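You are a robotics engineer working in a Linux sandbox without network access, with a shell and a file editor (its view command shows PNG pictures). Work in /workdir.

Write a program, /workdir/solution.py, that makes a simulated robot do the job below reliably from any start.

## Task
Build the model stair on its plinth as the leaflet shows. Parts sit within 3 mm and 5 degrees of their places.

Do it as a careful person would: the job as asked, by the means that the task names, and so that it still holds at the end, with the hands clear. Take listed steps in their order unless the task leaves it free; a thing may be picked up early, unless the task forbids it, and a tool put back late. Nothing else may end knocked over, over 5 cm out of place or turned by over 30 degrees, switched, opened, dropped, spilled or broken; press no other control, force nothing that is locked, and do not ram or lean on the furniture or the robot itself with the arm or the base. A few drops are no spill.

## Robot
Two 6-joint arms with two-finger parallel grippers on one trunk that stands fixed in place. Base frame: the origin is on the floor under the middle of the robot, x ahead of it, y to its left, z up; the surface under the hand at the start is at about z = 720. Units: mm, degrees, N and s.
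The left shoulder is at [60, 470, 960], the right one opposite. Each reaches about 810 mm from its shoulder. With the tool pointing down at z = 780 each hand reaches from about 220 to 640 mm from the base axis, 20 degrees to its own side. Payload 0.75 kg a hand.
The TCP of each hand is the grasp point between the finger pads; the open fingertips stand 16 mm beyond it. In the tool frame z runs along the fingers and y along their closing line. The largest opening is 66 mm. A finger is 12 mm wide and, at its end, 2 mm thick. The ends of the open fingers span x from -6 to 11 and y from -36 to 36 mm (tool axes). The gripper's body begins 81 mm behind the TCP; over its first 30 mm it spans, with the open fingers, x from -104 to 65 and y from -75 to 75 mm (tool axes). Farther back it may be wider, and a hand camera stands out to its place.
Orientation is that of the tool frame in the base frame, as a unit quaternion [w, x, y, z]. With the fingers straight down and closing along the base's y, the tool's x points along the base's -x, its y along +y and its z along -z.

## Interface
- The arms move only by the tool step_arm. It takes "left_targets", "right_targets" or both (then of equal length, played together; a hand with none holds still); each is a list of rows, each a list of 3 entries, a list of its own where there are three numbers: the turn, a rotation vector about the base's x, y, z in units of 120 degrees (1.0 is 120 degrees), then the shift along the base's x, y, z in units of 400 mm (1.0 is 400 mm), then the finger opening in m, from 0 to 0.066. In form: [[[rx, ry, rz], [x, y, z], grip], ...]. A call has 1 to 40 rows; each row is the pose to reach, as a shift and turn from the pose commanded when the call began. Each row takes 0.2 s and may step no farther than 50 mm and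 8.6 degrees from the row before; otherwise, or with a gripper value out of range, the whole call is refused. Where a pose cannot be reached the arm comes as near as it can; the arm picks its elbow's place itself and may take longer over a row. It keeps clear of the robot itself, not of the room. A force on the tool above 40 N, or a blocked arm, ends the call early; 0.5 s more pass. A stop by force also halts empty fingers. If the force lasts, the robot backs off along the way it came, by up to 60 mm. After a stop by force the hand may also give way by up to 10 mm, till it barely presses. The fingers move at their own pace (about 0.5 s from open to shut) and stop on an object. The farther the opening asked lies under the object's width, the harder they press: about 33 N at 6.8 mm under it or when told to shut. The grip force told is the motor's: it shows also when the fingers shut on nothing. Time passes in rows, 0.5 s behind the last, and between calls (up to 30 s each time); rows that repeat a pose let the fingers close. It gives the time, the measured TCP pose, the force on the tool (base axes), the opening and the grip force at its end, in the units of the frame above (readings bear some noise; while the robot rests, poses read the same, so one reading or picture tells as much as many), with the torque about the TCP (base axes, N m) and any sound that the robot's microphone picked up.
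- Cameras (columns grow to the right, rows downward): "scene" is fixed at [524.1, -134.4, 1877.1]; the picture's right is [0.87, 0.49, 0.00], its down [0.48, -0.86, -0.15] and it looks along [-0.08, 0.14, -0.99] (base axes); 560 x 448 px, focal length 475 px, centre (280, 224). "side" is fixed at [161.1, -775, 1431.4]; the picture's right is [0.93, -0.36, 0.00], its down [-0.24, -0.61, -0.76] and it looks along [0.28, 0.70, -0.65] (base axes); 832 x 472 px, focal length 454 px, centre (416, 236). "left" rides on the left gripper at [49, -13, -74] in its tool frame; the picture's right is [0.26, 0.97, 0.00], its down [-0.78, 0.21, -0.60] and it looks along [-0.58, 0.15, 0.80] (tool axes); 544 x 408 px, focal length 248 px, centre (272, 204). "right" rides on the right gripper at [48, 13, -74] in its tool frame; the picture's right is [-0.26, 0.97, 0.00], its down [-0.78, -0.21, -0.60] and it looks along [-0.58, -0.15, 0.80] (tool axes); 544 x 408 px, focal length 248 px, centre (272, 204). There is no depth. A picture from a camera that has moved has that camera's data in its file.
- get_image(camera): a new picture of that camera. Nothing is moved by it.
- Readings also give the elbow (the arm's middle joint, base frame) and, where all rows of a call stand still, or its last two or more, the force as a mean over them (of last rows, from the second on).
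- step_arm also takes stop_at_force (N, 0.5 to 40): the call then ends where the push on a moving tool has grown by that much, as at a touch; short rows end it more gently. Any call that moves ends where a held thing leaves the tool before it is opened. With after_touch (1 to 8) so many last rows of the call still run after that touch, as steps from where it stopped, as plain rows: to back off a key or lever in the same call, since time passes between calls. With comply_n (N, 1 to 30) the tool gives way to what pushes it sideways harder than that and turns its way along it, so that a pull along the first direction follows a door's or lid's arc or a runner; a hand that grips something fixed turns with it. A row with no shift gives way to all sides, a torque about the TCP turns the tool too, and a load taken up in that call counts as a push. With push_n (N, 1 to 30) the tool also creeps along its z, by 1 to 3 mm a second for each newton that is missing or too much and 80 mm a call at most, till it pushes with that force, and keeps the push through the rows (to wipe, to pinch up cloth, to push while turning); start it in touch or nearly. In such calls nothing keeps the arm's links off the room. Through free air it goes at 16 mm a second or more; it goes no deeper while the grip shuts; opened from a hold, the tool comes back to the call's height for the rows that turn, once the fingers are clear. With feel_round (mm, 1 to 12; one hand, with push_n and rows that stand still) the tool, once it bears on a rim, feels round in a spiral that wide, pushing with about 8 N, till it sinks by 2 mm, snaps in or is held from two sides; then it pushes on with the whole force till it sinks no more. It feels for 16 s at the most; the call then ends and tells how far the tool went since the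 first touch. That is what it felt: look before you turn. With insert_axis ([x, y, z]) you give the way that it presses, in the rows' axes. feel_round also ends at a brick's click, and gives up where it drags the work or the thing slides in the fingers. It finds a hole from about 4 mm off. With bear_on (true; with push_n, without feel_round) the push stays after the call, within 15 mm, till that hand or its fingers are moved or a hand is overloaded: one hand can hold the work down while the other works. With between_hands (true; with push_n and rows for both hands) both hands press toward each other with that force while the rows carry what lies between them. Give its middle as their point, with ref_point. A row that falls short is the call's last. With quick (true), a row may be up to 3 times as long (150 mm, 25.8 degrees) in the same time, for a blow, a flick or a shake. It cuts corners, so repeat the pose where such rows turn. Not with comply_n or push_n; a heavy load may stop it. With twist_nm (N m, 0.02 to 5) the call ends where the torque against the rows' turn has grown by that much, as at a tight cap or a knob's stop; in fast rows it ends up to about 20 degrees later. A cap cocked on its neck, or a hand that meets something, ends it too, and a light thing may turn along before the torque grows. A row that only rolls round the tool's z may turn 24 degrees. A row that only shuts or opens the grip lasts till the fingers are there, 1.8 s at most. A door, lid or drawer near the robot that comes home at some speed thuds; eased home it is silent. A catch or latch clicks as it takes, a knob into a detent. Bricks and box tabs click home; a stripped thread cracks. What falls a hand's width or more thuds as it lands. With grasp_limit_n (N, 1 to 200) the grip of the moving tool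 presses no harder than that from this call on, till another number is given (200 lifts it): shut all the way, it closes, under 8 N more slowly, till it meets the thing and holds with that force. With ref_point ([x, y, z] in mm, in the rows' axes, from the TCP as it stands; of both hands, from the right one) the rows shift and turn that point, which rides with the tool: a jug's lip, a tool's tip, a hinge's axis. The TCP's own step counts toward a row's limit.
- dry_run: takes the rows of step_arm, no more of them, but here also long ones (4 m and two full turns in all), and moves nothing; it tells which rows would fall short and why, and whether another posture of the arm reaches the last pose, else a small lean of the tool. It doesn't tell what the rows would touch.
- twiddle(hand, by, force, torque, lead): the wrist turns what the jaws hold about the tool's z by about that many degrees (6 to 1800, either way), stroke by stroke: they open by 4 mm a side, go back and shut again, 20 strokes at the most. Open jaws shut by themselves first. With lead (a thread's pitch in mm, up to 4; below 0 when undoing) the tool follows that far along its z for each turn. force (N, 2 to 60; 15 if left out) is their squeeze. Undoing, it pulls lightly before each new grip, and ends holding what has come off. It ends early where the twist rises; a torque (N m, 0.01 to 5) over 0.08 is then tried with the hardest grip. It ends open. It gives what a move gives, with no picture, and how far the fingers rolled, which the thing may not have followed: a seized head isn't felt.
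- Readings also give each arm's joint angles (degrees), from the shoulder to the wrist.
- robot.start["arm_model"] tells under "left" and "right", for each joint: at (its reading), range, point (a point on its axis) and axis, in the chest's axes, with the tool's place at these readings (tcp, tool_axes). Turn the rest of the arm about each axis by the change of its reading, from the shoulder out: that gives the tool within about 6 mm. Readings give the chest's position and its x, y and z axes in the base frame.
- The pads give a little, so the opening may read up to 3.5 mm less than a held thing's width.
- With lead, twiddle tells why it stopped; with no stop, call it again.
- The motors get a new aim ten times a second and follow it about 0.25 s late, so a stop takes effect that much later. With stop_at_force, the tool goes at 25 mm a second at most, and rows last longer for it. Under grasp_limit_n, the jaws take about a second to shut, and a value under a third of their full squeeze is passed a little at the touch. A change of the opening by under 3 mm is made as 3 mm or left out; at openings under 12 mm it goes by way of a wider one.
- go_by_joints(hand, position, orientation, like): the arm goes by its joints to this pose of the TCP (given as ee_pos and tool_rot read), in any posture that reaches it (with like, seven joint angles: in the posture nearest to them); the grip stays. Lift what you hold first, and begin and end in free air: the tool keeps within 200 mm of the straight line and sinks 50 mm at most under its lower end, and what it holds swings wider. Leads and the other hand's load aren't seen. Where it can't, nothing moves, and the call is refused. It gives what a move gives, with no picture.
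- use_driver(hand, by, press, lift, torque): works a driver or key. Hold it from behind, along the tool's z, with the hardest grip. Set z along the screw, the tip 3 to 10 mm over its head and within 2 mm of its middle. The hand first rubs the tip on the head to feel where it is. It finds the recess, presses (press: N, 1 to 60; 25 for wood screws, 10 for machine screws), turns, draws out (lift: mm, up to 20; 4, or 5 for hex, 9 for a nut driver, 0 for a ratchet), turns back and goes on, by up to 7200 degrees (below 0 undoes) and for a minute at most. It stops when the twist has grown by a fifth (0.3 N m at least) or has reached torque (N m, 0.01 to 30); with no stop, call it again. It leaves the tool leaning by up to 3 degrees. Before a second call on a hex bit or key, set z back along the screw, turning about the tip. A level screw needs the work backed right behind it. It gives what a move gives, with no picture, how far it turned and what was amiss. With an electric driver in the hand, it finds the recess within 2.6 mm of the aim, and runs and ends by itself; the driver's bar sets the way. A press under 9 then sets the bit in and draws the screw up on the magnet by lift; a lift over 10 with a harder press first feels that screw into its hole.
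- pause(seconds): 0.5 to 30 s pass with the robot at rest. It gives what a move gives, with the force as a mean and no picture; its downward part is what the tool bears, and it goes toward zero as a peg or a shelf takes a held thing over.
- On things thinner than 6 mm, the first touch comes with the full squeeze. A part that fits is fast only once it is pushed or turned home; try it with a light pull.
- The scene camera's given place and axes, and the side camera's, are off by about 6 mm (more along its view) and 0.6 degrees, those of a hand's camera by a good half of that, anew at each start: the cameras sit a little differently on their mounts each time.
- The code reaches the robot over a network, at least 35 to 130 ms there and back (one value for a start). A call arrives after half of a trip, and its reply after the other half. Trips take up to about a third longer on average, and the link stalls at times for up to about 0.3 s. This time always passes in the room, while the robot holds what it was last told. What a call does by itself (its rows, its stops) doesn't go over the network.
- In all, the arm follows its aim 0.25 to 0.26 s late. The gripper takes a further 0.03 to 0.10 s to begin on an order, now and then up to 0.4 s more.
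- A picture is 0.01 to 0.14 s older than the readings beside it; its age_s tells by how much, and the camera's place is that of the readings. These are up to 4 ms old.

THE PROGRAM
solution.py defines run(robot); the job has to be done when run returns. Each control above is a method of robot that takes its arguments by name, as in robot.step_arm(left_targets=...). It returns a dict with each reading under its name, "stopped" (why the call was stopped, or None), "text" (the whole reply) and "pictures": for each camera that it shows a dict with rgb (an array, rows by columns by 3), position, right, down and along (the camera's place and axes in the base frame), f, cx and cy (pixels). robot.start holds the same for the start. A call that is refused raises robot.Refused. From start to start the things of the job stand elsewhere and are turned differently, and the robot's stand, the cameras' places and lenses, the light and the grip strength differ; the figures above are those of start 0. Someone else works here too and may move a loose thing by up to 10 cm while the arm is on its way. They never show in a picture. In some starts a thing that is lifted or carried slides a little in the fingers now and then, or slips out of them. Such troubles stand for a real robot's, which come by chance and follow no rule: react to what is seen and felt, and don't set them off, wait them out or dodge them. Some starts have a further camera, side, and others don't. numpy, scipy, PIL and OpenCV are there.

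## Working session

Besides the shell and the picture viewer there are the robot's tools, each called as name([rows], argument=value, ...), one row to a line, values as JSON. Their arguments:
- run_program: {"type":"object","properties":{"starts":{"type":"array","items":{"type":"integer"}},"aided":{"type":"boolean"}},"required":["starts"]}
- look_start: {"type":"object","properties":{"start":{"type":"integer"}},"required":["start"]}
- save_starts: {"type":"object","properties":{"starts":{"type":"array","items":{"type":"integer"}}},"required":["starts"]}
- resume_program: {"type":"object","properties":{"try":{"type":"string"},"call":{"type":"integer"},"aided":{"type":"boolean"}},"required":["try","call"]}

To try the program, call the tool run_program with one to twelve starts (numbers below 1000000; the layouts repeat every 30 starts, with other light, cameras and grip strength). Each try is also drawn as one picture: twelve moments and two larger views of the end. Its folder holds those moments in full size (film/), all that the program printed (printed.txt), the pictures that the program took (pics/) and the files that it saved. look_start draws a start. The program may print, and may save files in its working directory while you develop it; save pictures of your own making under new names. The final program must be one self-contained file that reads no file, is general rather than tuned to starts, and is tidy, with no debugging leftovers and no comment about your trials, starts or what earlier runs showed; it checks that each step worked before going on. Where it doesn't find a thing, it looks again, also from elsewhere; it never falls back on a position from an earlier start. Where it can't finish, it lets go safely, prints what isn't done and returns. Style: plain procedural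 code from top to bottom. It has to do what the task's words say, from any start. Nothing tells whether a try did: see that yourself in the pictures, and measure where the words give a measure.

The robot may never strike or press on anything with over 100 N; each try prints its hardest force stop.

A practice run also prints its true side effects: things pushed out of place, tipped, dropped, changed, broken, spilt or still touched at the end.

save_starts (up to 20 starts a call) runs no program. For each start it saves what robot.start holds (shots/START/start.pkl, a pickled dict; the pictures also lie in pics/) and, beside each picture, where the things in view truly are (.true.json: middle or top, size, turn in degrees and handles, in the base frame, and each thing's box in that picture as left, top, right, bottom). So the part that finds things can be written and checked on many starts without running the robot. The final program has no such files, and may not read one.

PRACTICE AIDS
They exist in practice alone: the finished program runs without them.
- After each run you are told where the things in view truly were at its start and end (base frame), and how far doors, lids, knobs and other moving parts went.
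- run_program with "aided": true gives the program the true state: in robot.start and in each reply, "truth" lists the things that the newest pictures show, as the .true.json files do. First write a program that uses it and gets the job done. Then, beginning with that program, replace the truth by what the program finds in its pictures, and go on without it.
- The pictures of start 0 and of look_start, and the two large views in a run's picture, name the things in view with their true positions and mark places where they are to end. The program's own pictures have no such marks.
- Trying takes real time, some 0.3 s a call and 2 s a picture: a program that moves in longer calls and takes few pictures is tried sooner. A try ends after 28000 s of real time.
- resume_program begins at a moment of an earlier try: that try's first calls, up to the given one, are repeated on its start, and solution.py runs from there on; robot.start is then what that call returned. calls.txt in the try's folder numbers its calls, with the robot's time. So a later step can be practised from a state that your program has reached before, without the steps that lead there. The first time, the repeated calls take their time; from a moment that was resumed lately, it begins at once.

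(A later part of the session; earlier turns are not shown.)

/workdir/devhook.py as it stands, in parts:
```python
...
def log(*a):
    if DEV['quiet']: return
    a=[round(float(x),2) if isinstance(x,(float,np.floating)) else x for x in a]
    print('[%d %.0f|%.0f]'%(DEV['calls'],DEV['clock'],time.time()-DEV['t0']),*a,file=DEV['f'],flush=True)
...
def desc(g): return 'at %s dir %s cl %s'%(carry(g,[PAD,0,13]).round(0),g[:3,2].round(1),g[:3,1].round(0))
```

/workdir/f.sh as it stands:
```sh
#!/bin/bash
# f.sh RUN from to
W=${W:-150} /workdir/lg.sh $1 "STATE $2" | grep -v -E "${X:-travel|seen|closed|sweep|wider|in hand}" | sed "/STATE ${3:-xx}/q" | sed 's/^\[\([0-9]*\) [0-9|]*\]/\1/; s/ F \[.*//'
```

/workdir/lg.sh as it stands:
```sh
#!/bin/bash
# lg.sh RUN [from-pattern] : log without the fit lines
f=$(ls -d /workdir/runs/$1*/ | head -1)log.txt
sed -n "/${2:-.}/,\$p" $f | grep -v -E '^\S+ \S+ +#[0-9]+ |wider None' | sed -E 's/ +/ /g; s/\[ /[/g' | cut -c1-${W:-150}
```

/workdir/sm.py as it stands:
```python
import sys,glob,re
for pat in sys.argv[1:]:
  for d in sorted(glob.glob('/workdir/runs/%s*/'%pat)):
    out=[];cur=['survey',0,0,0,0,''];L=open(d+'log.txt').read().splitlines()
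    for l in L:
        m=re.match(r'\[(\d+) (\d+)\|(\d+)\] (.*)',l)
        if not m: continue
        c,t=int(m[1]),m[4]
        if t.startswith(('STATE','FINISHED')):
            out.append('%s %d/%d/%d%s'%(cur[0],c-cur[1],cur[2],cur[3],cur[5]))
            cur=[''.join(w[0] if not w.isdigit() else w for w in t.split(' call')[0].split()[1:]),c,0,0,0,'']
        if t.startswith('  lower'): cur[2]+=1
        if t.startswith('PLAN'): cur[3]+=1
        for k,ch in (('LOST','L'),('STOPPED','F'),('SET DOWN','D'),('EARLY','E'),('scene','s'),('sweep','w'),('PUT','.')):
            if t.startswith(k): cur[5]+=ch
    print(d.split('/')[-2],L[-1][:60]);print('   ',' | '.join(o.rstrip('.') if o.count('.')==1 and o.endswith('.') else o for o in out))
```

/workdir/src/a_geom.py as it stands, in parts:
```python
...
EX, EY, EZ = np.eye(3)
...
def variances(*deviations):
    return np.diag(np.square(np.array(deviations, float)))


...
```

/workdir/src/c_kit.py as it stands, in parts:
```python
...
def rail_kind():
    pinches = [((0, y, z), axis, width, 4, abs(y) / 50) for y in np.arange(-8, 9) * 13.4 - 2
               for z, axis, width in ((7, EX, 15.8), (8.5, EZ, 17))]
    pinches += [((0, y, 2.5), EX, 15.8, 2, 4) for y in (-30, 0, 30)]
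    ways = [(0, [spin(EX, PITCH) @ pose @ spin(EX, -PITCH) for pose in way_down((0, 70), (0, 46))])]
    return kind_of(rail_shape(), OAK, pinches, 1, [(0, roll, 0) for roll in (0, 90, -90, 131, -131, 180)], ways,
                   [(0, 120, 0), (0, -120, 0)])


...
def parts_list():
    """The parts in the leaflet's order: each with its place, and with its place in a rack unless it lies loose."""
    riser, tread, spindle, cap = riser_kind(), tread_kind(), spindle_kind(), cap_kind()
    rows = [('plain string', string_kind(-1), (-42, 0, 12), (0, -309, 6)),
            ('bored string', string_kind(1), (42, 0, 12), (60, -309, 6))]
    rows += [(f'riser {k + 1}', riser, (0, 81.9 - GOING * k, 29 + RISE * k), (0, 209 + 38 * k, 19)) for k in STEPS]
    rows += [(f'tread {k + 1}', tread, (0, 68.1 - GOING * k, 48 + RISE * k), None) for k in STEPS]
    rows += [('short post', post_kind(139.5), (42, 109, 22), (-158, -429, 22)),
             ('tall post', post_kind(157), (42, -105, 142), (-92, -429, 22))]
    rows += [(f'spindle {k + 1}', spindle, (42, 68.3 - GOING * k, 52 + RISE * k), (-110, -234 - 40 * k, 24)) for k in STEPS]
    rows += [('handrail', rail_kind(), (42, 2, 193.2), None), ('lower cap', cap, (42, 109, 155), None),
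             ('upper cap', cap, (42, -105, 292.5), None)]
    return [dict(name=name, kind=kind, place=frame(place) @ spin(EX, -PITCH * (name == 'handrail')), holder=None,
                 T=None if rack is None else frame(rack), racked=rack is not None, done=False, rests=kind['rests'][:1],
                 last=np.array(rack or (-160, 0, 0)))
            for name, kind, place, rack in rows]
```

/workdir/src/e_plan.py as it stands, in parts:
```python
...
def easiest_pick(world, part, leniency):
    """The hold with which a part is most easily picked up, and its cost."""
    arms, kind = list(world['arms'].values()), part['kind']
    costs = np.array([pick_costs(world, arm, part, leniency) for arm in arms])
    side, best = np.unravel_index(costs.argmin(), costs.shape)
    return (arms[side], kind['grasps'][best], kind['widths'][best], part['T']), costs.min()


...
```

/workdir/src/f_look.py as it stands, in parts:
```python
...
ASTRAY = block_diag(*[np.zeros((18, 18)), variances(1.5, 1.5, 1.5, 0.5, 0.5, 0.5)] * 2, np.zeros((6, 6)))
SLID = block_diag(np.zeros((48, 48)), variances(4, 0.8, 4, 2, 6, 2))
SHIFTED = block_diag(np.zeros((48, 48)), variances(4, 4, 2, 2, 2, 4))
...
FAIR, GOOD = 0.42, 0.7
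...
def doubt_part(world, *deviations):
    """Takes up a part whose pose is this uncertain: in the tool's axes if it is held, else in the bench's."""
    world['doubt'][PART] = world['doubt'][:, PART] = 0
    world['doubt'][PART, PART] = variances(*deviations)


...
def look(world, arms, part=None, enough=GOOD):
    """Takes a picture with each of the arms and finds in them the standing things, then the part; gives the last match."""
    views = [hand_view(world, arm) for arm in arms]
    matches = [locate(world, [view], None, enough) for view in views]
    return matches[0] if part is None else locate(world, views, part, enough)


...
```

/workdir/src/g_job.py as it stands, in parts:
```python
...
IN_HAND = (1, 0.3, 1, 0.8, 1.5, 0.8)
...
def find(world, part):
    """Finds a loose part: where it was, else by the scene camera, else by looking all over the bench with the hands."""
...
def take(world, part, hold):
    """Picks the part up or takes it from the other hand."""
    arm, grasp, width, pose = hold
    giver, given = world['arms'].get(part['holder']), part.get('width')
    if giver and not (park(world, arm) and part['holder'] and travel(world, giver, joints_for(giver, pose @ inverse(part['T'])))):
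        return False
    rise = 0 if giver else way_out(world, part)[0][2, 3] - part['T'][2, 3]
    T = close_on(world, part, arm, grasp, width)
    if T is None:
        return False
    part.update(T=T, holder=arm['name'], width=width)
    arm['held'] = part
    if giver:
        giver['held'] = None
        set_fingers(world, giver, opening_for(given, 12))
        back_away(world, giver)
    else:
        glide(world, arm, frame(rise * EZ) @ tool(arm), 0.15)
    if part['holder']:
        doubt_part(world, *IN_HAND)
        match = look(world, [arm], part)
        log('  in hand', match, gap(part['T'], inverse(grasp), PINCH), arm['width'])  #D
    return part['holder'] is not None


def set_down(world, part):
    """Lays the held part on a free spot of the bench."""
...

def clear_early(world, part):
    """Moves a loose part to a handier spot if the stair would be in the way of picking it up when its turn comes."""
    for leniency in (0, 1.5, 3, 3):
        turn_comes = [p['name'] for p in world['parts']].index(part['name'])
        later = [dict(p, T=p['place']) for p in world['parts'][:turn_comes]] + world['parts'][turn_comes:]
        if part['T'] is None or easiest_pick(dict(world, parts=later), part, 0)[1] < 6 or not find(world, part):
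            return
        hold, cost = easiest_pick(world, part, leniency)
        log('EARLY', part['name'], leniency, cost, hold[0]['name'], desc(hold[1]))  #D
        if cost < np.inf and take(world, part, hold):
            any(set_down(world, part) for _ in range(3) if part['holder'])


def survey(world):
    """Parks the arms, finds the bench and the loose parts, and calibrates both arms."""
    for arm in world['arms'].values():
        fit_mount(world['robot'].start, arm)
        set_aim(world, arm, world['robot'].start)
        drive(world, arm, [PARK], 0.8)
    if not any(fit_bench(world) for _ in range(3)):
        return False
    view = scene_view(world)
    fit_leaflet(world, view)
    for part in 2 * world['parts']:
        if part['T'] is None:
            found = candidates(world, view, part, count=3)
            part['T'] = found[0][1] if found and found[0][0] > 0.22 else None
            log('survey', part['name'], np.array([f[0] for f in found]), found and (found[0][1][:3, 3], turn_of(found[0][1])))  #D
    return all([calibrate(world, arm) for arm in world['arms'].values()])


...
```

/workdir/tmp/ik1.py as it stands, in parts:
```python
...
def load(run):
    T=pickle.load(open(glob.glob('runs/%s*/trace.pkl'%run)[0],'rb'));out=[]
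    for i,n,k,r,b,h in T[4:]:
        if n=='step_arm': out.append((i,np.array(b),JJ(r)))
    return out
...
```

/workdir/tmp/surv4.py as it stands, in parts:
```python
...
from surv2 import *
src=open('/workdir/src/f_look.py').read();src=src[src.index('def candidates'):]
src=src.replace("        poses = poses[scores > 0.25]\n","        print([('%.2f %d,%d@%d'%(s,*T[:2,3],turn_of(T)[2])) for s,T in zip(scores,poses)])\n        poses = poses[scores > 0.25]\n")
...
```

```bash
cd /workdir; for r in $(ls runs | grep -E "^03[3-5]"); do echo "== $r"; X="travel|posts|seen|closed|inspect|wider|in hand|PLAN" ./f.sh $r "tall post" "spindle 1" | grep -v -E '#|STATE' | cut -c1-100 | tail -4; done
```

```text
== 033_start1
722 at 0.77 [-1.98 -0.4 25.89 -0.23 0.38 0.17]
726 lower 0 9.86 0.75 h 10.36 off [-0.45 -0.25 10.36 -0.03 -0.09 -0.07]
729 lower 0 2.36 0.73 h 1.58 off [-0.34 -0.53 1.58 0.06 -0.32 -0.03]
734 PUT tall post 0.71 [-0.25 -0.02 -0.84 0.12 -0.02 0.09]
== 033_start6
665 lower 0 7.22 0.79 h 13.4 off [-0.04 -0.42 13.4 0.36 -0.25 0.37]
668 lower 1 5.4 0.8 h 7.43 off [0.13 -0.64 7.43 0.34 -0.27 0.07]
671 lower 0 -0.57 0.81 h 1.58 off [0.22 -0.82 1.58 0.17 -0.14 0.34]
676 PUT tall post 0.82 [0.27 -0.22 -0.74 0.02 -0.01 0.52]
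== 034_start0
838 at 0.66 [0.53 0.87 25.99 -0.11 0.18 0.07]
842 lower 0 10.15 0.66 h 9.07 off [0.51 -0.32 9.07 -0.04 0.09 -0.18]
845 lower 0 1.07 0.68 h 1.65 off [0.53 -0.44 1.64 0.19 0.49 -0.2 ]
850 PUT tall post 0.72 [-0.02 -0.38 -0.55 0.11 0.08 -0.43]
== 034_start11
700 lower 0 12.05 0.8 h 14.03 off [0.17 -0.41 14.03 0.06 -0.22 0.57]
703 lower 0 6.03 0.83 h 5.4 off [-0.7 -0.21 5.4 -0.19 0.21 0.31]
706 lower 0 -2 0.82 h -0.35 off [-0.3 -0.16 -0.35 0.1 -0.18 0.32]
711 PUT tall post 0.81 [-0.31 -0.21 -0.73 -0.02 -0.02 0.2 ]
== 034_start14
792 lower 0 12.67 0.75 h 13.98 off [0.03 0.14 13.98 -0.36 0.15 -0.01]
795 lower 0 5.98 0.77 h 5.44 off [0.12 -0. 5.44 -0.21 0.31 -0.03]
798 lower 0 -2 0.77 h 0.65 off [0.36 -0.79 0.65 -0.29 0.01 -0.12]
803 PUT tall post 0.75 [0.19 -0.16 0.04 0.15 0.24 0.12]
== 034_start4
609 lower 0 11.43 0.77 h 10.21 off [0.08 0.07 10.21 0.04 0.1 -0.11]
612 lower 0 2.21 0.78 h 2.73 off [0.03 -0.34 2.73 -0.04 -0.12 -0.07]
615 lower 0 -2 0.79 h -0.01 off [0.63 0.27 -0.01 0.16 -0.11 -0.26]
620 PUT tall post 0.68 [0.36 0.31 0.19 -0.16 -0.08 -0.06]
== 034_start5
717 lower 0 5.89 0.71 h 14.51 off [1.39 0.16 14.51 -0.29 0.44 0.68]
720 lower 1 6.51 0.76 h 6.12 off [-0.02 -1.5 6.12 0.23 -0.02 0.37]
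723 lower 0 -1.88 0.76 h -0.34 off [0.3 -1.37 -0.34 -0.05 -0.32 0.47]
728 PUT tall post 0.8 [0.01 -0.24 -0.34 0.11 0.11 0.5 ]
== 034_start7
934 lower 0 10.86 0.71 h 10.09 off [0.77 -0.75 10.09 -0.05 0.3 -0.3 ]
937 lower 0 2.09 0.72 h 2.28 off [0.34 -0.85 2.28 -0.06 0.15 -0.25]
942 PUT tall post 0.75 [3.65 -2.96 -1.34 0.69 0.8 -0.43]
946 PUT tall post 0.57 [0.24 -0.06 -0.54 0.17 -0.36 -0.1 ]
== 035_start10
627 lower 0 13.88 0.67 h 13.26 off [0.34 -1.42 13.26 0.09 -0.07 -0.16]
630 lower 0 5.26 0.7 h 7.24 off [0.55 -1.12 7.24 0.13 -0.01 -0.41]
633 lower 0 -0.76 0.75 h 1.64 off [0.57 -1. 1.64 0.27 0.12 -0.38]
638 PUT tall post 0.72 [0.04 -0.43 0.37 -0.07 -0.21 -0.39]
== 035_start12
641 lower 0 10.76 0.73 h 16.94 off [0.88 -0.39 16.94 0.37 -0.12 -0.07]
644 lower 1 8.94 0.71 h 7.53 off [-0.24 -0.67 7.53 0.35 -0.1 0.08]
647 lower 0 -0.47 0.66 h 0.37 off [-0.19 -0.36 0.36 -0.13 -0.29 0.2 ]
652 PUT tall post 0.78 [-0.24 -0.49 0.07 -0.23 -0.17 0.25]
== 035_start2
630 lower 0 10.62 0.72 h 13.43 off [1.11 -0.58 13.43 -0.59 0.42 0.38]
633 lower 0 5.43 0.77 h 6.07 off [0.24 -1.44 6.07 -0.17 1.44 0.29]
636 lower 0 -1.93 0.78 h -0.92 off [0.6 -1.1 -0.92 -0.53 1.29 0.54]
641 PUT tall post 0.78 [0.18 -0.26 -0.81 0.05 -0.04 0.75]
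== 035_start3
980 lower 1 6.4 0.74 h 9.72 off [0.39 -0.66 9.72 -0.22 1.52 0.2 ]
983 lower 0 1.72 0.77 h 2.85 off [-0.07 -0.21 2.85 -0.36 0.42 0.16]
986 lower 0 -2 0.74 h 0.06 off [0.92 -0.51 0.06 -0.5 0.46 0.01]
991 PUT tall post 0.75 [0.17 0.05 0.13 0.16 0.17 0.01]
== 035_start8
802 lower 1 7.53 0.74 h 11.21 off [1.65 -0.85 11.21 0.25 -0.14 -0.35]
805 lower 0 3.21 0.75 h 3.9 off [0.53 -0.86 3.9 0.08 -0.26 -0.2 ]
808 lower 0 -2 0.74 h 0.21 off [0.76 -0.31 0.21 0.06 -0.01 -0. ]
813 PUT tall post 0.73 [0.03 -0.13 0.16 0.04 -0.14 -0.28]
== 035_start9
765 lower 0 8.55 0.7 h 16.28 off [-0.8 0.4 16.28 -0.27 0.98 -0.61]
768 lower 1 8.28 0.7 h 6.63 off [0.6 -0.89 6.63 0.21 0.41 -0.14]
771 lower 0 -1.37 0.71 h 0.6 off [0.42 -1.11 0.6 -0.16 0.13 0.01]
776 PUT tall post 0.65 [0.19 -0.46 0.21 -0.06 -0.12 0.2 ]
```

```bash
cd /workdir; cat > tmp/offstat.py <<'E'
import glob,re,numpy as np,collections,sys
np.set_printoptions(precision=2,suppress=True,linewidth=200)
R=collections.defaultdict(list)
for d in sorted(sum([glob.glob('/workdir/runs/%s*/'%p) for p in sys.argv[1:]],[])):
    last=None;steps=0
    for l in open(d+'log.txt'):
        m=re.match(r'\[(\d+) (\d+)\|(\d+)\] (.*)',l)
        if not m: continue
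        t=m[4]
        if t.startswith('STATE'): steps=0
        if t.startswith('  lower'): last=np.array(t.split('[')[1].split(']')[0].split(),float);steps+=1
        if t.startswith('PUT') and last is not None:
            v=np.array(t.split('[')[1].split(']')[0].split(),float);name=' '.join(t.split('[')[0].split()[1:-1])
            R[name].append(np.r_[last,v,steps]);last=None
for k,rows in R.items():
    v=np.array(rows);print('%-13s %2d'%(k,len(v)),'last',np.median(v[:,:6],0),'sd',v[:,:3].std(0),'PUT',np.median(v[:,6:12],0),'steps %.1f'%v[:,12].mean())
E
python3 tmp/offstat.py 033 034 035
```

```text
plain string  14 last [0.18 0.17 0.45 0.11 0.07 0.09] sd [0.33 0.36 2.43] PUT [-0.04  0.12  0.24  0.08 -0.18  0.09] steps 2.9
bored string  14 last [ 0.3  -0.23  1.49 -0.08  0.1   0.05] sd [0.4  0.45 4.06] PUT [-0.09  0.17  0.15  0.02 -0.1  -0.01] steps 4.0
riser 1       14 last [ 0.09 -0.35  0.63 -0.08 -0.06 -0.01] sd [0.38 0.34 0.76] PUT [ 0.15 -0.14 -0.46  0.05 -0.03  0.11] steps 7.1
riser 2       14 last [ 0.51 -0.02  0.83  0.11 -0.18  0.  ] sd [0.96 0.41 0.72] PUT [ 0.04  0.04 -0.16 -0.04  0.06 -0.01] steps 7.4
riser 3       14 last [ 0.06  0.04  0.21  0.07 -0.08  0.01] sd [1.06 0.4  0.84] PUT [ 0.07 -0.12 -0.24  0.02  0.01  0.01] steps 6.9
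riser 4       14 last [ 0.42 -0.2   0.23  0.   -0.04  0.12] sd [1.3  0.46 0.47] PUT [ 0.04  0.05 -0.3  -0.6   0.04  0.  ] steps 5.9
tread 1       14 last [-0.13 -0.35  0.71  0.02 -0.11  0.08] sd [0.86 0.46 0.77] PUT [-0.18  0.06 -0.07 -0.32 -0.04  0.05] steps 6.2
tread 2       14 last [ 0.35 -0.17  0.92  0.06 -0.3   0.1 ] sd [1.22 0.32 0.63] PUT [-0.03  0.01  0.15 -0.07  0.01 -0.01] steps 3.4
tread 3       14 last [ 0.57 -0.29  0.61  0.02 -0.16  0.15] sd [1.08 0.5  1.11] PUT [ 0.14 -0.23  0.12  0.73  0.04  0.03] steps 4.6
tread 4       17 last [-0.04  0.54  5.78  0.08 -0.24  0.  ] sd [1.01 0.7  1.97] PUT [ 0.03  0.18  0.35  0.55  0.02 -0.72] steps 14.5
short post    14 last [ 0.02 -0.14 -0.17 -0.08  0.02 -0.01] sd [0.54 0.47 1.8 ] PUT [ 0.01 -0.08 -0.98  0.02 -0.09 -0.03] steps 3.1
tall post     14 last [ 0.39 -0.66  0.48  0.    0.    0.01] sd [0.37 0.42 0.92] PUT [ 0.11 -0.23 -0.15  0.04 -0.02  0.1 ] steps 8.4
spindle 1     14 last [ 0.09 -0.41  1.05  0.08 -0.02 -0.01] sd [1.12 0.96 0.8 ] PUT [-0.06  0.    0.2  -0.07 -0.01  0.  ] steps 3.9
spindle 2     14 last [-0.11  0.01  0.68  0.01 -0.01 -0.03] sd [0.77 0.69 0.61] PUT [-0.03 -0.08  0.17  0.03  0.06  0.  ] steps 4.2
spindle 3     14 last [ 0.23  0.29  1.75  0.05 -0.17  0.07] sd [0.92 0.52 0.85] PUT [0.01 0.04 0.24 0.01 0.01 0.  ] steps 3.6
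spindle 4     14 last [ 0.42  0.43  0.3   0.05 -0.08  0.07] sd [0.86 0.41 0.6 ] PUT [-0.11 -0.1   0.12  0.   -0.02  0.  ] steps 3.8
handrail      13 last [ 0.07  0.42  0.31  0.01 -0.18  0.15] sd [2.05 2.07 0.51] PUT [ 0.18  0.    0.03 -0.01 -0.03  0.24] steps 10.3
lower cap     10 last [ 0.15 -0.34  0.74 -0.07 -0.15 -0.06] sd [0.59 0.54 0.54] PUT [-0.02 -0.09 -0.15 -0.03 -0.08 -0.03] steps 1.2
upper cap      9 last [ 0.1  -0.37  1.18 -0.19 -0.08  0.03] sd [0.52 0.46 0.82] PUT [-0.02 -0.13  0.08  0.11 -0.12  0.07] steps 1.3
```

```bash
cd /workdir; ls shots | tr '\n' ' '; cat tmp/t_rail5.py | head -40; ls shots/3 shots/3/pics; python3 -c "
import json,glob
for f in glob.glob('shots/3/pics/*scene*.true.json'): print(open(f).read()[:2500])"; grep -E "EARLY|closed|STOPPED|seen" runs/035_start3/log.txt | grep -v -E "riser|tread|string|post|spindle" | cut -c1-200 | head -30
```

```text
0 1 10 11 12 13 14 15 16 17 18 19 2 20 21 22 23 24 25 26 27 28 29 3 4 5 6 7 8 9 import sys,re;sys.path.insert(0,'/workdir')
from dev import *
DEV['quiet']=True
ims=[]
for n in (803,807):
    s=load_shot('034_start5',n);w=world_at('034_start5',s);p=w['parts'][16];k=p['kind']
    rests=frame(R=turn(np.array([(0,a,0) for a in (0,90,-90,131,-131,180)]))) @ frame(-k['middle'])
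    p['rests']=frame(np.outer(carry(rests, k['form']['corners'])[..., 2].min(1), -EZ)) @ rests
    v=dict(s['view'],arm=w['arms'][s['who']]);T=p['T'];k=p['kind']
    t=time.time();f=candidates(w,v,p,(carry(T,k['middle']),150))
    print(n,'%.1fs'%(time.time()-t))
    for a,b in f[:20]: print('   %.2f'%a,'z',b[:3,2],'y',b[:3,1],b[:3,3],unlike(k,b,f[0][1]))
    p['T']=f[0][1];ims.append(overlay(v,[edges_in(w,v,p)],4,(130,50,450,200)))
Image.fromarray(np.vstack(ims)).save('tmp/a.png')
shots/3:
pics
start.pkl

shots/3/pics:
000_left.json
000_left.png
000_left.true.json
000_right.json
000_right.png
000_right.true.json
000_scene.json
000_scene.png
000_scene.true.json
000_side.json
000_side.png
000_side.true.json
{"time_s": 0.0, "things": [{"name": "plain string", "centre": [615.0, -310.0, 790.0], "size": [176.0, 14.0, 129.0], "yaw": -90.0, "tilt": 0, "foot_top_z": [726.0, 855.0], "box": [267, 306, 288, 382]}, {"name": "bored string", "centre": [675.0, -310.0, 790.0], "size": [176.0, 14.0, 129.0], "yaw": -90.0, "tilt": 0, "foot_top_z": [726.0, 855.0], "box": [291, 311, 310, 388]}, {"name": "riser", "centre": [615.0, 322.0, 739.0], "size": [6.0, 79.0, 30.0], "yaw": -90.0, "tilt": 0, "foot_top_z": [724.0, 754.0], "box": [312, 116, 340, 126]}, {"name": "tread", "centre": [454.0, 394.0, 732.0], "size": [53.0, 114.0, 8.0], "yaw": -85.0, "tilt": 0, "foot_top_z": [728.0, 736.0], "box": [257, 78, 298, 100]}, {"name": "spindle", "centre": [505.0, -235.0, 786.0], "size": [12.0, 12.0, 124.0], "yaw": -90.0, "tilt": 0, "foot_top_z": [724.0, 848.0]}, {"name": "riser", "centre": [615.0, 284.0, 739.0], "size": [6.0, 79.0, 30.0], "yaw": -90.0, "tilt": 0, "foot_top_z": [724.0, 754.0], "box": [310, 128, 338, 138]}, {"name": "tread", "centre": [448.0, 302.0, 732.0], "size": [53.0, 114.0, 8.0], "yaw":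 -86.0, "tilt": 0, "foot_top_z": [728.0, 736.0], "box": [248, 105, 289, 128]}, {"name": "spindle", "centre": [505.0, -275.0, 786.0], "size": [12.0, 12.0, 124.0], "yaw": -90.0, "tilt": 0, "foot_top_z": [724.0, 848.0], "box": [236, 315, 243, 321]}, {"name": "riser", "centre": [615.0, 246.0, 739.0], "size": [6.0, 79.0, 30.0], "yaw": -90.0, "tilt": 0, "foot_top_z": [724.0, 754.0], "box": [307, 140, 335, 150]}, {"name": "tread", "centre": [439.0, 216.0, 732.0], "size": [53.0, 114.0, 8.0], "yaw": -93.0, "tilt": 0, "foot_top_z": [728.0, 736.0], "box": [242, 131, 280, 156]}, {"name": "spindle", "centre": [505.0, -315.0, 786.0], "size": [12.0, 12.0, 124.0], "yaw": -90.0, "tilt": 0, "foot_top_z": [724.0, 848.0], "box": [232, 330, 240, 337]}, {"name": "riser", "centre": [615.0, 208.0, 739.0], "size": [6.0, 79.0, 30.0], "yaw": -90.0, "tilt": 0, "foot_top_z": [724.0, 754.0], "box": [304, 152, 332, 163]}, {"name": "tread", "centre": [467.0, 137.0, 732.0], "size": [53.0, 114.0, 8.0], "yaw": -90.0, "tilt": 0, "foot_top_z": [728.0, 736.0], "box": [241, 158, 284, 183]}, {"name": "spindle", "centre": [505.0, -355.0, 786.0], "size": [12.0, 12.0, 124.0], "yaw": -90.0, "tilt": 0, "foot_top_z": [724.0, 848.0], "box": [228, 346, 236, 353]}, {"name": "handrail", "centre": [528.0, -53.0, 728.0], "size": [260.0, 16.0, 17.0], "yaw": -89.0, "tilt": 0, "foot_top_z": [720.0, 737.0], "box": [257, 196, 279, 286]}, {"name"
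[29 102|61] EARLY handrail 0 inf left at [   0. -108.    7.] dir [0. 1. 0.] cl [1. 0. 0.]
[31 108|69] EARLY handrail 1.5 inf left at [   0. -108.    7.] dir [0. 1. 0.] cl [1. 0. 0.]
[33 119|76] EARLY handrail 3 15.74 left at [  0. 105.   6.] dir [ 0.  -0.6 -0.8] cl [-1.  0. -0.]
[43 146|86] STOPPED left stopped in row 5 (left hand): the force on the tool passed its limit at 40 N (the readings are from after the stop); the commanded pose is now the measured one [-6.6, 4.9, 5.2
[48 161|95] EARLY handrail 3 15.51 left at [  0. 105.   6.] dir [ 0.  -0.6 -0.8] cl [-1.  0. -0.]
[55 182|102] STOPPED left stopped in row 5 (left hand): the force on the tool passed its limit at 40 N (the readings are from after the stop); the commanded pose is now the measured one [-5.4, 4.2, 4.
[70 211|116]   closed 13.1 for 14.2 tool moved [ 0.84  0.64 -0.78 -0.11 -0.21 -0.2 ]
[118 290|159]   closed 43.2 for 44.0 tool moved [ 1.91  0.55  1.78 -0.02 -0.24  0.21]
[134 329|180]   closed 13.1 for 14.2 tool moved [-0.3  -0.48 -0.91 -0.07  0.22  0.12]
[148 359|197]   closed 43.2 for 44.0 tool moved [-0.28  0.7  -0.83  0.05 -0.34  0.27]
[193 450|245]   closed 4.8 for 5.6 tool moved [ 0.12 -0.41  0.08  0.17  0.07 -0.23]
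[262 550|310]   closed 4.8 for 5.6 tool moved [-0.36  0.08  0.65 -0.02 -0.11  0.01]
[279 590|332]   closed 4.8 for 5.6 tool moved [ 0.8   0.18 -0.47 -0.23  0.08 -0.04]
[295 628|352]   closed 4.8 for 5.6 tool moved [ 0.76  0.03  0.59  0.11 -0.08  0.05]
[340 712|402]   closed 4.8 for 5.6 tool moved [-0.45  0.5   0.37 -0.07 -0.03 -0.06]
[356 748|422]   closed 4.8 for 5.6 tool moved [-0.98  1.37  0.91 -0.16 -0.09  0.23]
[476 933|542]   closed 4.8 for 5.6 tool moved [ 0.11 -0.39 -0.17  0.03  0.07  0.07]
[493 970|562]   closed 4.8 for 5.6 tool moved [ 0.4   1.45  1.71  0.15 -0.34 -0.16]
[592 1121|662]   closed 49.4 for 50.1 tool moved [ 1.02 -0.14 -0.38 -0.06 -0.14 -0.08]
[631 1190|703]   closed 49.3 for 50.1 tool moved [ 1.47 -1.02  1.2  -0.28 -0.21  0.08]
[676 1262|747]   closed 49.3 for 50.1 tool moved [ 0.26 -0.44  0.09 -0.04  0.19 -0.15]
[679 1268|751] STOPPED left stopped in row 9 (left hand): the held thing left the tool; the commanded pose is now the measured one [0.8, 1.1, 0.3] 0.0
[699 1322|778]   closed 52.0 for 52.6 tool moved [ 1.09 -0.63  1.68 -0.13 -0.25 -0.11]
[716 1353|797]   closed 49.3 for 50.1 tool moved [ 0.8  -0.52 -0.1   0.27  0.19 -0.04]
[773 1452|864]   closed 49.3 for 50.1 tool moved [-0.16 -0.12 -0.21 -0.12  0.17 -0.04]
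[790 1486|884]   closed 49.3 for 50.1 tool moved [ 1.31  0.5   0.42  0.29 -0.03 -0.26]
[865 1597|956]   closed 18.9 for 19.8 tool moved [ 0.68 -0.21  0.03  0.11 -0.09 -0.05]
[878 1626|970]   closed 19.2 for 19.8 tool moved [ 0.55 -0.29 -0.65 -0.1  -0.21  0.13]
[925 1716|1023]   closed 18.9 for 19.8 tool moved [-0.03 -0.58 -0.14 -0.    0.11 -0.13]
[942 1751|1042]   closed 18.9 for 19.8 tool moved [-1.27 -0.59 -0.67 -0.06  0.1  -0.16]
```

```bash
cd /workdir; cat > tmp/lay.py <<'E'
import json,numpy as np
for s in range(30):
    th=json.load(open('/workdir/shots/%d/pics/000_scene.true.json'%s))['things']
    st=[t for t in th if t['name']=='plain string'][0]['centre'];o=np.array([st[0],st[1]+309,720])
    r=[t for t in th if t['name']=='handrail'];c=[t for t in th if 'cap' in t['name']]
    print(s,(o[:2]-(515,49)).round(),[(list((np.array(t['centre'])-o).round().astype(int).tolist()),t['yaw']) for t in r+c])
E
python3 tmp/lay.py; grep -E "^\[(3[0-9]|4[0-9]|5[0-9]) " runs/035_start3/log.txt | cut -c1-170
```

```text
0 [0. 0.] [([-158, -67, 8], -74.0)]
1 [0. 0.] [([-107, -39, 8], -93.0)]
2 [ -50. -100.] [([-112, -64, 8], -95.0)]
3 [100. -50.] [([-87, -52, 8], -89.0)]
4 [  50. -100.] [([-125, -65, 8], -90.0)]
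5 [ -50. -150.] [([-153, -88, 8], -91.0)]
6 [-50.  50.] [([-121, -63, 8], -92.0)]
7 [   0. -150.] [([-182, -93, 8], 62.0)]
8 [ 50. -50.] [([-105, -42, 8], -92.0)]
9 [0. 0.] [([-104, -77, 8], 82.0)]
10 [  50. -100.] [([-53, -310, 8], 88.0)]
11 [ -50. -100.] [([112, 64, 8], 94.0)]
12 [ 50. -50.] [([-130, -63, 8], -87.0)]
13 [ -50. -100.] [([-210, -235, 8], -88.0)]
14 [50.  0.] [([-149, -56, 8], -98.0)]
15 [ -50. -150.] [([-120, -60, 8], -95.0)]
16 [   0. -100.] [([-111, -47, 8], -93.0)]
17 [-50.   0.] [([-144, -68, 8], -87.0)]
18 [50.  0.] [([9, -191, 8], -1.0)]
19 [-50.  50.] [([-125, -67, 8], 92.0)]
20 [-50. -50.] [([-99, -58, 8], -91.0)]
21 [-50.  50.] [([-103, -65, 8], -89.0)]
22 [  0. -50.] [([-126, -67, 8], 73.0)]
23 [   0. -100.] [([-206, -94, 8], 75.0)]
24 [-50.  50.] [([143, -69, 8], 81.0)]
25 [ 50. -50.] [([-126, -55, 8], -97.0)]
26 [0. 0.] [([96, 8, 8], -95.0)]
27 [-50. -50.] [([-165, -29, 8], 111.0)]
28 [ -50. -100.] [([-106, -61, 8], -85.0)]
29 [-50.  50.] [([-66, -170, 8], -2.0)]
[31 108|63]    #14 right None n 655 q 0.74 x [ 0.07  0.41  0.16  0.01 -0.06  0.03] sd [0.18 0.17 0.15 0.06 0.09 0.07]
[31 108|68] inspect handrail [0.67 0.47 0.35 0.34 0.32 0.23] [ 0.03 -0.46  1.47] [-87.07 -46.12   0.43]
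[31 108|69]    #15 right handrail n 462 q 0.79 x [-0.12  0.12  0.19 -0.07 -0.61 -0.07] sd [0.3  0.94 0.38 0.61 0.79 0.45]
[31 108|69] EARLY handrail 1.5 inf left at [   0. -108.    7.] dir [0. 1. 0.] cl [1. 0. 0.]
[31 108|69] travel right [ 65.  43.  86. -69.  51. -59.] 1 1
[33 119|73]    #16 right None n 600 q 0.83 x [-0.07 -0.03 -0.13 -0.04  0.03 -0.01] sd [0.2  0.21 0.16 0.08 0.1  0.08]
[33 119|76] inspect handrail [0.71 0.7  0.58 0.37 0.37 0.34] [-0.35 -0.4   1.16] [-87.01 -45.56   0.25]
[33 119|76]    #17 right handrail n 443 q 0.79 x [-0.09  0.12  0.18 -0.08 -0.59 -0.09] sd [0.31 0.98 0.39 0.63 0.8  0.47]
[33 119|76] EARLY handrail 3 15.74 left at [  0. 105.   6.] dir [ 0.  -0.6 -0.8] cl [-1.  0. -0.]
[33 119|76] travel right [  0. -45. 130.   0.  80.   0.] 1 1
[35 132|80] travel left [-28.  51.  75. -51.  43. -83.] 1 1
[37 137|83]    #18 left None n 234 q 0.87 x [ 0.52 -0.05 -0.12  0.06 -0.07  0.09] sd [0.13 0.2  0.46 0.2  0.19 0.1 ]
[37 137|83]    #19 left handrail n 223 q 0.78 x [-0.69  0.08  0.3   0.03 -0.21  0.25] sd [0.12 0.37 0.74 0.46 0.47 0.18]
[40 141|84]    #20 left None n 126 q 0.55 x [ 0.39 -0.05 -0.33  0.05 -0.09  0.09] sd [0.14 0.29 0.41 0.2  0.19 0.12]
[40 141|84]    #21 left handrail n 213 q 0.75 x [-0.09  0.01  0.29  0.03 -0.19 -0.06] sd [0.1  0.28 0.61 0.41 0.42 0.15]
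[43 146|86] STOPPED left stopped in row 5 (left hand): the force on the tool passed its limit at 40 N (the readings are from after the stop); the commanded pose is now th
[44 148|87] aim set left [-30.14  56.36  69.97 -51.19  41.86 -85.39] [ 0.07  0.25  0.15 -0.34  0.15  0.74]
[45 150|88] travel left [  0. -45. 130.   0.  80.   0.] 1 1
[46 156|89] travel right [ 47.  38.  75. -12.  47.  31.] 1 1
[48 161|91]    #22 right None n 582 q 0.76 x [-0.02  0.27  0.13  0.02  0.   -0.03] sd [0.23 0.14 0.18 0.07 0.09 0.08]
[48 161|95] inspect handrail [0.69 0.69 0.69 0.34 0.24 0.22] [-0.39 -0.42  1.18] [-87.06 -45.68   0.24]
[48 161|95]    #23 right handrail n 459 q 0.78 x [-0.2   0.27  0.25 -0.2  -0.48 -0.13] sd [0.33 0.89 0.44 0.59 0.76 0.41]
[48 161|95] EARLY handrail 3 15.51 left at [  0. 105.   6.] dir [ 0.  -0.6 -0.8] cl [-1.  0. -0.]
[48 161|95] travel right [  0. -45. 130.   0.  80.   0.] 1 1
[49 171|98] travel left [-28.  52.  75. -51.  43. -83.] 1 1
[51 176|100]    #24 left None n 238 q 0.81 x [ 0.22 -0.03 -0.13  0.04 -0.08  0.11] sd [0.12 0.19 0.43 0.19 0.19 0.1 ]
[51 176|100]    #25 left handrail n 228 q 0.76 x [-0.69  0.04  0.43  0.09 -0.33  0.23] sd [0.11 0.36 0.73 0.46 0.47 0.18]
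[54 180|102]    #26 left None n 120 q 0.49 x [ 0.24 -0.04 -0.34  0.04 -0.08  0.08] sd [0.14 0.36 0.39 0.19 0.18 0.12]
[54 180|102]    #27 left handrail n 213 q 0.74 x [-0.02 -0.04  0.31  0.06 -0.19 -0.07] sd [0.1  0.28 0.6  0.41 0.42 0.14]
[55 182|102] STOPPED left stopped in row 5 (left hand): the force on the tool passed its limit at 40 N (the readings are from after the stop); the commanded pose is now t
[56 183|103] aim set left [-30.12  56.31  70.57 -51.96  41.48 -84.23] [0.02 0.34 0.04 0.04 0.33 0.05]
[57 186|104] STATE plain string call 57
[57 186|104] PLAN plain string 0 0 8.6 right at [  0. -73. 109.] dir [ 0.   0.8 -0.6] cl [1. 0. 0.]
[57 186|104] travel left [  0. -45. 130.   0.  80.   0.] 1 1
[59 193|107] travel right [-11.  54.  53.  45.  87.  71.] 1 1
```

```bash
cd /workdir; grep -E "^\[(89[89]|90[0-9]|91[0-9]|92[0-3]) " runs/035_start12/log.txt | cut -c1-200
```

```text
[898 1679|1041]    wider handrail 0.58 0.58 [ 1.77 -4.16 -7.2   5.3   1.31  0.51]
[898 1679|1041]    #565 left handrail n 283 q 0.6 x [ 1.   -1.08 -2.93  4.97  2.37  0.02] sd [0.1  0.61 0.62 0.81 1.25 0.72]
[898 1679|1041]    #566 right handrail n 276 q 0.6 x [ 0.02 -1.02 -1.35  0.37 -0.32  0.2 ] sd [0.6  0.47 0.42 0.17 1.03 0.62]
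[898 1679|1041]   lower 0 35.94 0.58 h 42.17 off [ 1.47 -2.98 33.14  5.05  2.25  0.  ] F [-10.7, 4.8, 1.0]
[901 1683|1044]    wider None 0.64 0.67 [ 0.14 -0.55 -1.2  -0.13  0.16  0.17]
[901 1683|1044]    #567 left None n 184 q 0.63 x [ 0.11 -0.01 -0.32 -0.    0.04  0.01] sd [0.1  0.33 0.38 0.13 0.11 0.12]
[901 1683|1045]    wider None 0.57 0.58 [-0.08 -0.06  0.49 -0.05 -0.08  0.06]
[901 1683|1045]    #568 right None n 679 q 0.57 x [-0.01 -0.01  0.07  0.   -0.02  0.02] sd [0.1  0.11 0.18 0.06 0.07 0.06]
[901 1683|1045]    wider handrail 0.56 0.56 [  1.77  -7.82 -11.44   8.73   1.21   0.44]
[901 1683|1045]    #569 left handrail n 255 q 0.58 x [ 1.08 -3.38 -5.98  9.34  2.06  0.06] sd [0.11 0.67 0.38 0.26 1.16 0.54]
[901 1683|1045]    #570 right handrail n 291 q 0.58 x [ 0.38 -0.08  0.5  -0.43 -0.59  0.41] sd [0.44 0.41 0.31 0.15 0.98 0.49]
[901 1683|1045]   at 0.56 [ 1.95 -2.02 41.19  9.01  2.24  0.35]
[901 1683|1045] PLAN handrail 1.12 0 8.64 left at [ 0. 73.  8.] dir [ 0.1 -1.  -0.2] cl [-1. -0. -0.] -> right at [ 1. -2.  8.] dir [0.9 0.5 0. ] cl [-0.  0. -1.]
[901 1683|1045] travel right [  0. -45. 130.   0.  80.   0.] 1 1
[902 1689|1048] travel left [ -15.   41.  102.  -80.   84. -126.] 1 2
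[904 1697|1052] travel right [ 52.  34.  81.  40.  33. -54.] 1 1
[906 1703|1054]    wider None 0.55 0.56 [-0.21  0.18 -0.1   0.15  0.11  0.02]
[906 1703|1054]    #571 right None n 575 q 0.55 x [-0.21  0.16 -0.1   0.07  0.04 -0.02] sd [0.23 0.21 0.26 0.09 0.1  0.08]
[906 1703|1055]    wider handrail 0.03 0.07 [-28.22   5.26  -5.23   2.95  -1.48 -21.51]
[906 1703|1055]    wider handrail 0.03 0.06 [-29.63   6.86  -8.91   5.06  -1.84 -22.57]
[906 1703|1055]    #572 right handrail n 236 q 0.03 x [-0.19  0.06 -0.08  0.07  0.03 -0.25] sd [0.42 1.14 1.29 0.76 0.79 0.37]
[907 1706|1057] PLAN handrail 2.12 0 8.55 left at [ 0. 73.  8.] dir [ 0.1 -1.  -0.2] cl [-1. -0. -0.] -> right at [  1. -42.   8.] dir [0.9 0.3 0. ] cl [-0.  0. -1.]
[907 1706|1057] travel right [  0. -45. 130.   0.  80.   0.] 1 1
[908 1712|1059] travel left [ -17.   42.  115. -103.   75.  -97.] 1 1
[909 1714|1059] travel right [ 49.  37.  74.  19.  43. -63.] 1 1
[911 1719|1062]    wider None 0.61 0.62 [ 0.75  1.14 -1.03  0.09  0.18  0.04]
[911 1719|1062]    #573 right None n 652 q 0.6 x [ 0.18  0.61 -0.35  0.02  0.05 -0.01] sd [0.23 0.22 0.26 0.08 0.09 0.07]
[911 1719|1063]    wider handrail 0.27 0.27 [-10.97  -1.38  -4.25   2.36   1.68  -6.63]
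[911 1719|1063]    wider handrail 0.27 0.34 [-17.92   6.36  29.23 -14.09  -0.12 -10.26]
[911 1719|1063]    #574 right handrail n 172 q 0.23 x [-10.99  -0.44  -3.69   2.03   1.04  -6.19] sd [0.4  1.16 1.61 0.8  0.81 0.32]
[912 1723|1065] PLAN handrail 3.12 0 7.86 left at [ 0. 73.  8.] dir [ 0.1 -1.  -0.2] cl [-1. -0. -0.] -> right at [ 1. -2.  8.] dir [0.9 0.5 0. ] cl [-0.  0. -1.]
[912 1723|1065] SET DOWN handrail (array([-192.24,   28.57,  130.93]), array([55.68, 69.03, 77.91]))
[912 1723|1065] travel right [  0. -45. 130.   0.  80.   0.] 1 1
[913 1728|1068] travel left [-54.  39.  46.  -2.  96. 124.] 1 2
[919 1752|1078] travel left [ -20.   31.   98.  -74.   71. -125.] 1 2
[923 1766|1082]    #575 left None n 27 q 0.86 x [-0.32 -0.11  0.08 -0.01  0.03 -0.01] sd [0.29 0.41 0.5  0.12 0.12 0.14]
[923 1766|1094] inspect handrail [0.18 0.09 0.09 0.08 0.08 0.08] [-106.88  126.11  -19.36] [-102.21   32.51   78.23]
[923 1766|1094] travel left [  0. -45. 130.   0.  80.   0.] 1 1
```

```bash
cd /workdir; python3 sm.py 033 034 035; grep -H LOST runs/0[23]*/log.txt | cut -c1-150
```

```text
033_start1 [1040 1897|985] FINISHED []
    survey 27/0/0 | ps 33/2/2 | bs 50/2/3 | r1 40/5/2 | r2 42/6/2 | r3 45/7/2 | r4 47/7/2 | t1 144/27/3 | t2 68/2/4 | t3 58/5/3 | t4 96/7/5.... | sp 51/3/3 | tp 33/2/2 | s1 38/3/2 | s2 75/12/2 | s3 33/2/2 | s4 40/3/2 | h 52/7/2 | lc 33/2/2 | uc 35/1/2
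033_start6 [944 1920|965] FINISHED []
    survey 25/0/0 | ps 34/3/2 | bs 49/3/3 | r1 39/5/2 | r2 36/4/2 | r3 36/4/2 | r4 51/8/2 | t1 39/4/2 | t2 64/3/4 | t3 166/21/6 | t4 47/2/3 | sp 53/3/3 | tp 37/4/2 | s1 36/3/2 | s2 44/5/2 | s3 35/3/2 | s4 37/3/2 | h 47/6/2 | lc 31/1/2 | uc 38/1/2
034_start0 [1132 2218|1379] FINISHED []
    survey 25/0/0 | ps 32/2/2 | bs 49/2/3 | r1 39/4/2 | r2 40/5/2 | r3 42/5/2 | r4 43/6/2 | t1 69/3/4 | t2 65/2/4 | t3 54/3/3 | t4 126/12/5.... | sp 55/3/4 | tp 211/35/5 | s1 36/3/2 | s2 35/3/2 | s3 39/4/2 | s4 40/4/2 | h 51/7/2 | lc 46/1/3 | uc 35/1/2
034_start11 [984 1810|1161] FINISHED []
    survey 25/0/0 | ps 32/2/2 | bs 104/19/2 | r1 41/5/2 | r2 38/4/2 | r3 36/3/2 | r4 53/4/3 | t1 49/3/3 | t2 53/3/3 | t3 57/5/3 | t4 150/24/4 | sp 40/5/2 | tp 33/3/2 | s1 36/4/2 | s2 34/3/2 | s3 38/4/2 | s4 38/3/2 | h 58/6/3 | lc 31/1/2 | uc 38/2/2
034_start14 [1896 3364|2605] FINISHED ['lower cap', 'upper cap']
    survey 27/0/0 | ps 48/2/3 | bs 83/2/5 | r1 91/17/2 | r2 176/27/5 | r3 66/11/2 | r4 38/4/2 | t1 36/3/2 | t2 41/4/2 | t3 49/2/3 | t4 60/6/3 | sp 48/2/3 | tp 40/3/2 | s1 89/13/3 | s2 62/6/3 | s3 41/5/2 | s4 46/6/2 | h 193/32/6.... | lc 662/117/13DDD
034_start4 [913 1733|1038] FINISHED []
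    survey 24/0/0 | ps 32/2/2 | bs 32/2/2 | r1 59/9/2 | r2 75/11/3 | r3 64/7/3 | r4 60/5/3 | t1 37/3/2 | t2 35/3/2 | t3 48/2/3 | t4 67/6/3 | sp 52/3/3 | tp 35/3/2 | s1 39/4/2 | s2 36/4/2 | s3 40/4/2 | s4 33/3/2 | h 63/6/3 | lc 43/1/2sw | uc 39/3/2
034_start5 [1263 2462|1569] FINISHED ['handrail', 'lower cap', 'upper c
    survey 24/0/0 | ps 33/3/2 | bs 45/6/2 | r1 47/7/2 | r2 63/6/3 | r3 62/5/3 | r4 59/4/3 | t1 100/8/4 | t2 85/6/3 | t3 71/4/3 | t4 68/6/3 | sp 35/2/2 | tp 36/4/2 | s1 34/2/2 | s2 37/3/2 | s3 38/3/2 | s4 45/4/2 | h 381/68/10...Ds
034_start7 [1232 2323|1413] FINISHED []
    survey 26/0/0 | ps 39/4/2 | bs 33/3/2 | r1 40/5/2 | r2 89/10/4 | r3 65/5/3 | r4 61/5/3 | t1 51/4/2 | t2 63/4/3 | t3 50/2/3 | t4 353/52/10Ds.... | sp 41/3/2 | tp 35/2/2.. | s1 33/3/2 | s2 34/3/2 | s3 45/6/2 | s4 36/3/2 | h 69/7/3 | lc 34/1/2 | uc 35/1/2
035_start10 [980 1984|1189] FINISHED ['upper cap']
    survey 27/0/0 | ps 33/2/2 | bs 33/2/2 | r1 86/14/2 | r2 58/5/3 | r3 62/4/3 | r4 58/4/3 | t1 37/3/2 | t2 40/3/2 | t3 55/3/3s | t4 56/4/3 | sp 58/5/3 | tp 35/3/2 | s1 36/3/2 | s2 33/3/2 | s3 34/3/2 | s4 38/4/2 | h 80/6/4 | lc 66/2/3swwww | uc 55/0/3swwwwwwwwwswwwwww
035_start12 [1052 2755|1940] FINISHED ['handrail', 'lower cap', 'upper c
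    survey 25/0/0 | ps 34/3/2 | bs 61/1/4 | r1 41/4/2 | r2 95/8/5 | r3 40/4/2 | r4 56/4/3 | t1 41/4/2 | t2 40/4/2 | t3 38/3/2 | t4 72/8/3 | sp 52/3/3 | tp 57/8/2 | s1 56/3/3 | s2 34/3/2 | s3 36/4/2 | s4 36/3/2 | h 238/15/5Dswwwwwwwwwwswwwwwwwwww
035_start2 [916 1754|1115] FINISHED []
    survey 27/0/0 | ps 32/2/3 | bs 34/3/2 | r1 43/5/2 | r2 40/4/2 | r3 46/6/2 | r4 59/5/3 | t1 106/16/3s | t2 55/3/3s | t3 58/4/3s | t4 72/8/3 | sp 35/3/3 | tp 34/3/2 | s1 39/4/2 | s2 36/3/2 | s3 35/3/2 | s4 45/5/2 | h 50/7/2 | lc 34/1/2s | uc 36/1/2s
035_start3 [1229 2337|1376] FINISHED ['handrail', 'lower cap', 'upper c
    survey 57/0/0EEEFEF | ps 48/4/2 | bs 74/4/4 | r1 73/12/2 | r2 76/5/4 | r3 133/22/3 | r4 115/17/3 | t1 41/3/2 | t2 45/3/2 | t3 99/4/5LFs | t4 88/9/3 | sp 63/5/3 | tp 79/4/4 | s1 55/3/3 | s2 60/4/3 | s3 39/3/2 | s4 43/5/2 | h 41/0/5FF
035_start8 [1169 2078|1303] FINISHED []
    survey 26/0/0 | ps 49/6/2 | bs 75/4/4 | r1 39/4/2 | r2 40/5/2 | r3 62/10/2 | r4 59/4/3 | t1 34/2/2 | t2 36/2/2 | t3 39/3/2 | t4 96/12/3 | sp 49/2/3 | tp 209/40/4 | s1 55/3/3 | s2 34/3/2 | s3 35/3/2 | s4 39/4/2 | h 119/18/4F | lc 33/1/2 | uc 41/1/2..
035_start9 [1082 2014|1289] FINISHED []
    survey 25/0/0 | ps 35/3/2 | bs 52/3/3 | r1 38/4/2 | r2 38/4/2 | r3 40/4/2 | r4 43/5/2 | t1 72/4/4 | t2 87/5/4 | t3 62/4/3 | t4 202/30/5 | sp 47/2/3 | tp 35/3/2 | s1 38/3/2 | s2 38/4/2 | s3 34/3/2 | s4 39/3/2 | h 73/7/3.. | lc 38/1/2sw | uc 46/1/2swww
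runs/030_start6/log.txt:[621 1161|729] LOST tread 3 0.0 [ 17.41 -34.31 134.31]
runs/035_start3/log.txt:[679 1268|751] LOST tread 3 0.0 [-127.08  126.48  115.65]
```

```bash
cd /workdir; mkdir -p old/v5; cp src/*.py old/v5/; python3 - <<'E'
import re
def sub(f,a,b):
    s=open('src/'+f).read();assert s.count(a)==1,(f,a,s.count(a));open('src/'+f,'w').write(s.replace(a,b))
sub('f_look.py',"variances(4, 0.8, 4, 2, 6, 2))","variances(4, 0.8, 4, 0.6, 6, 0.6))")
sub('c_kit.py',"(42, -105, 142), (-92","(42.1, -105.4, 142), (-92")
sub('c_kit.py',"""    pinches += [((0, y, 2.5), EX, 15.8, 2, 4) for y in (-30, 0, 30)]
""","""    pinches += [((0, y, 2.5), EX, 15.8, 2, 4) for y in (-30, 0, 30)]
    pinches += [((0, -118, 8.5), EX, 15.8, 3, 3.5)] + [((0, y, 8.5), EX, 8, 1, 5) for y in (117, -128.5)]
""")
sub('g_job.py','''    rise = 0 if giver else way_out''','''    if giver:
        doubt_part(world, *IN_HAND)
        look(world, [giver], part, FAIR)
    rise = 0 if giver else way_out''')
s=open('src/g_job.py').read()
a=s.index('def clear_early');b=s.index('def survey')
s=s[:a]+'''def clear_early(world, part):
    """Moves a loose part to a handier spot if the stair would be in the way of picking it up when its turn comes."""
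    turn_comes = [p['name'] for p in world['parts']].index(part['name'])
    later = dict(world, parts=[dict(p, T=p['place']) for p in world['parts'][:turn_comes]] + world['parts'][turn_comes:])
    for leniency in (0, 0, 1.5):
        if (part['T'] is not None and easiest_pick(later, part, 0)[1] < 6) or not find(world, part):
            return
        hold, cost = easiest_pick(world, part, leniency)
        log('EARLY', part['name'], leniency, cost, easiest_pick(later, part, 0)[1], hold[0]['name'], desc(hold[1]))  #D
        if cost < easiest_pick(later, part, 0)[1] - 3 and take(world, part, hold):
            any(set_down(world, part) for _ in range(3) if part['holder'])


'''+s[b:]
open('src/g_job.py','w').write(s)
E
cat tmp/surv2.py | head -30
```

```text
import sys;sys.path.insert(0,'/workdir')
from dev import *
import json
DEV['quiet']=True
def scene_world(run):
    d=glob.glob('/workdir/runs/%s*/'%run)[0]
    w=dict(parts=parts_list(),fixed=[(f,np.eye(4)) for f in [PLINTH]+RACKS]);load_state(w,d+'st/plain_string.pkl')
    w['parts']=parts_list()
    for a in w['arms'].values(): a['q']=PARK.copy();a['held']=None
    f=sorted(glob.glob(d+'pics/0*_scene.png'))[2];j=json.load(open(f[:-3]+'json'))
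    return w,view_of(dict(j,rgb=np.array(Image.open(f).convert('RGB'))),w['scene'])
if __name__=='__main__':
    ims=[]
    for run in sys.argv[1:]:
        w,v=scene_world(run);like,new,g=traces_of(w,v,w['parts'][6])
        ims.append(np.hstack([v['rgb'],np.dstack([like*255,new*255,new*255]).astype(np.uint8)]))
    Image.fromarray(np.vstack(ims)).save('tmp/a.png')
```

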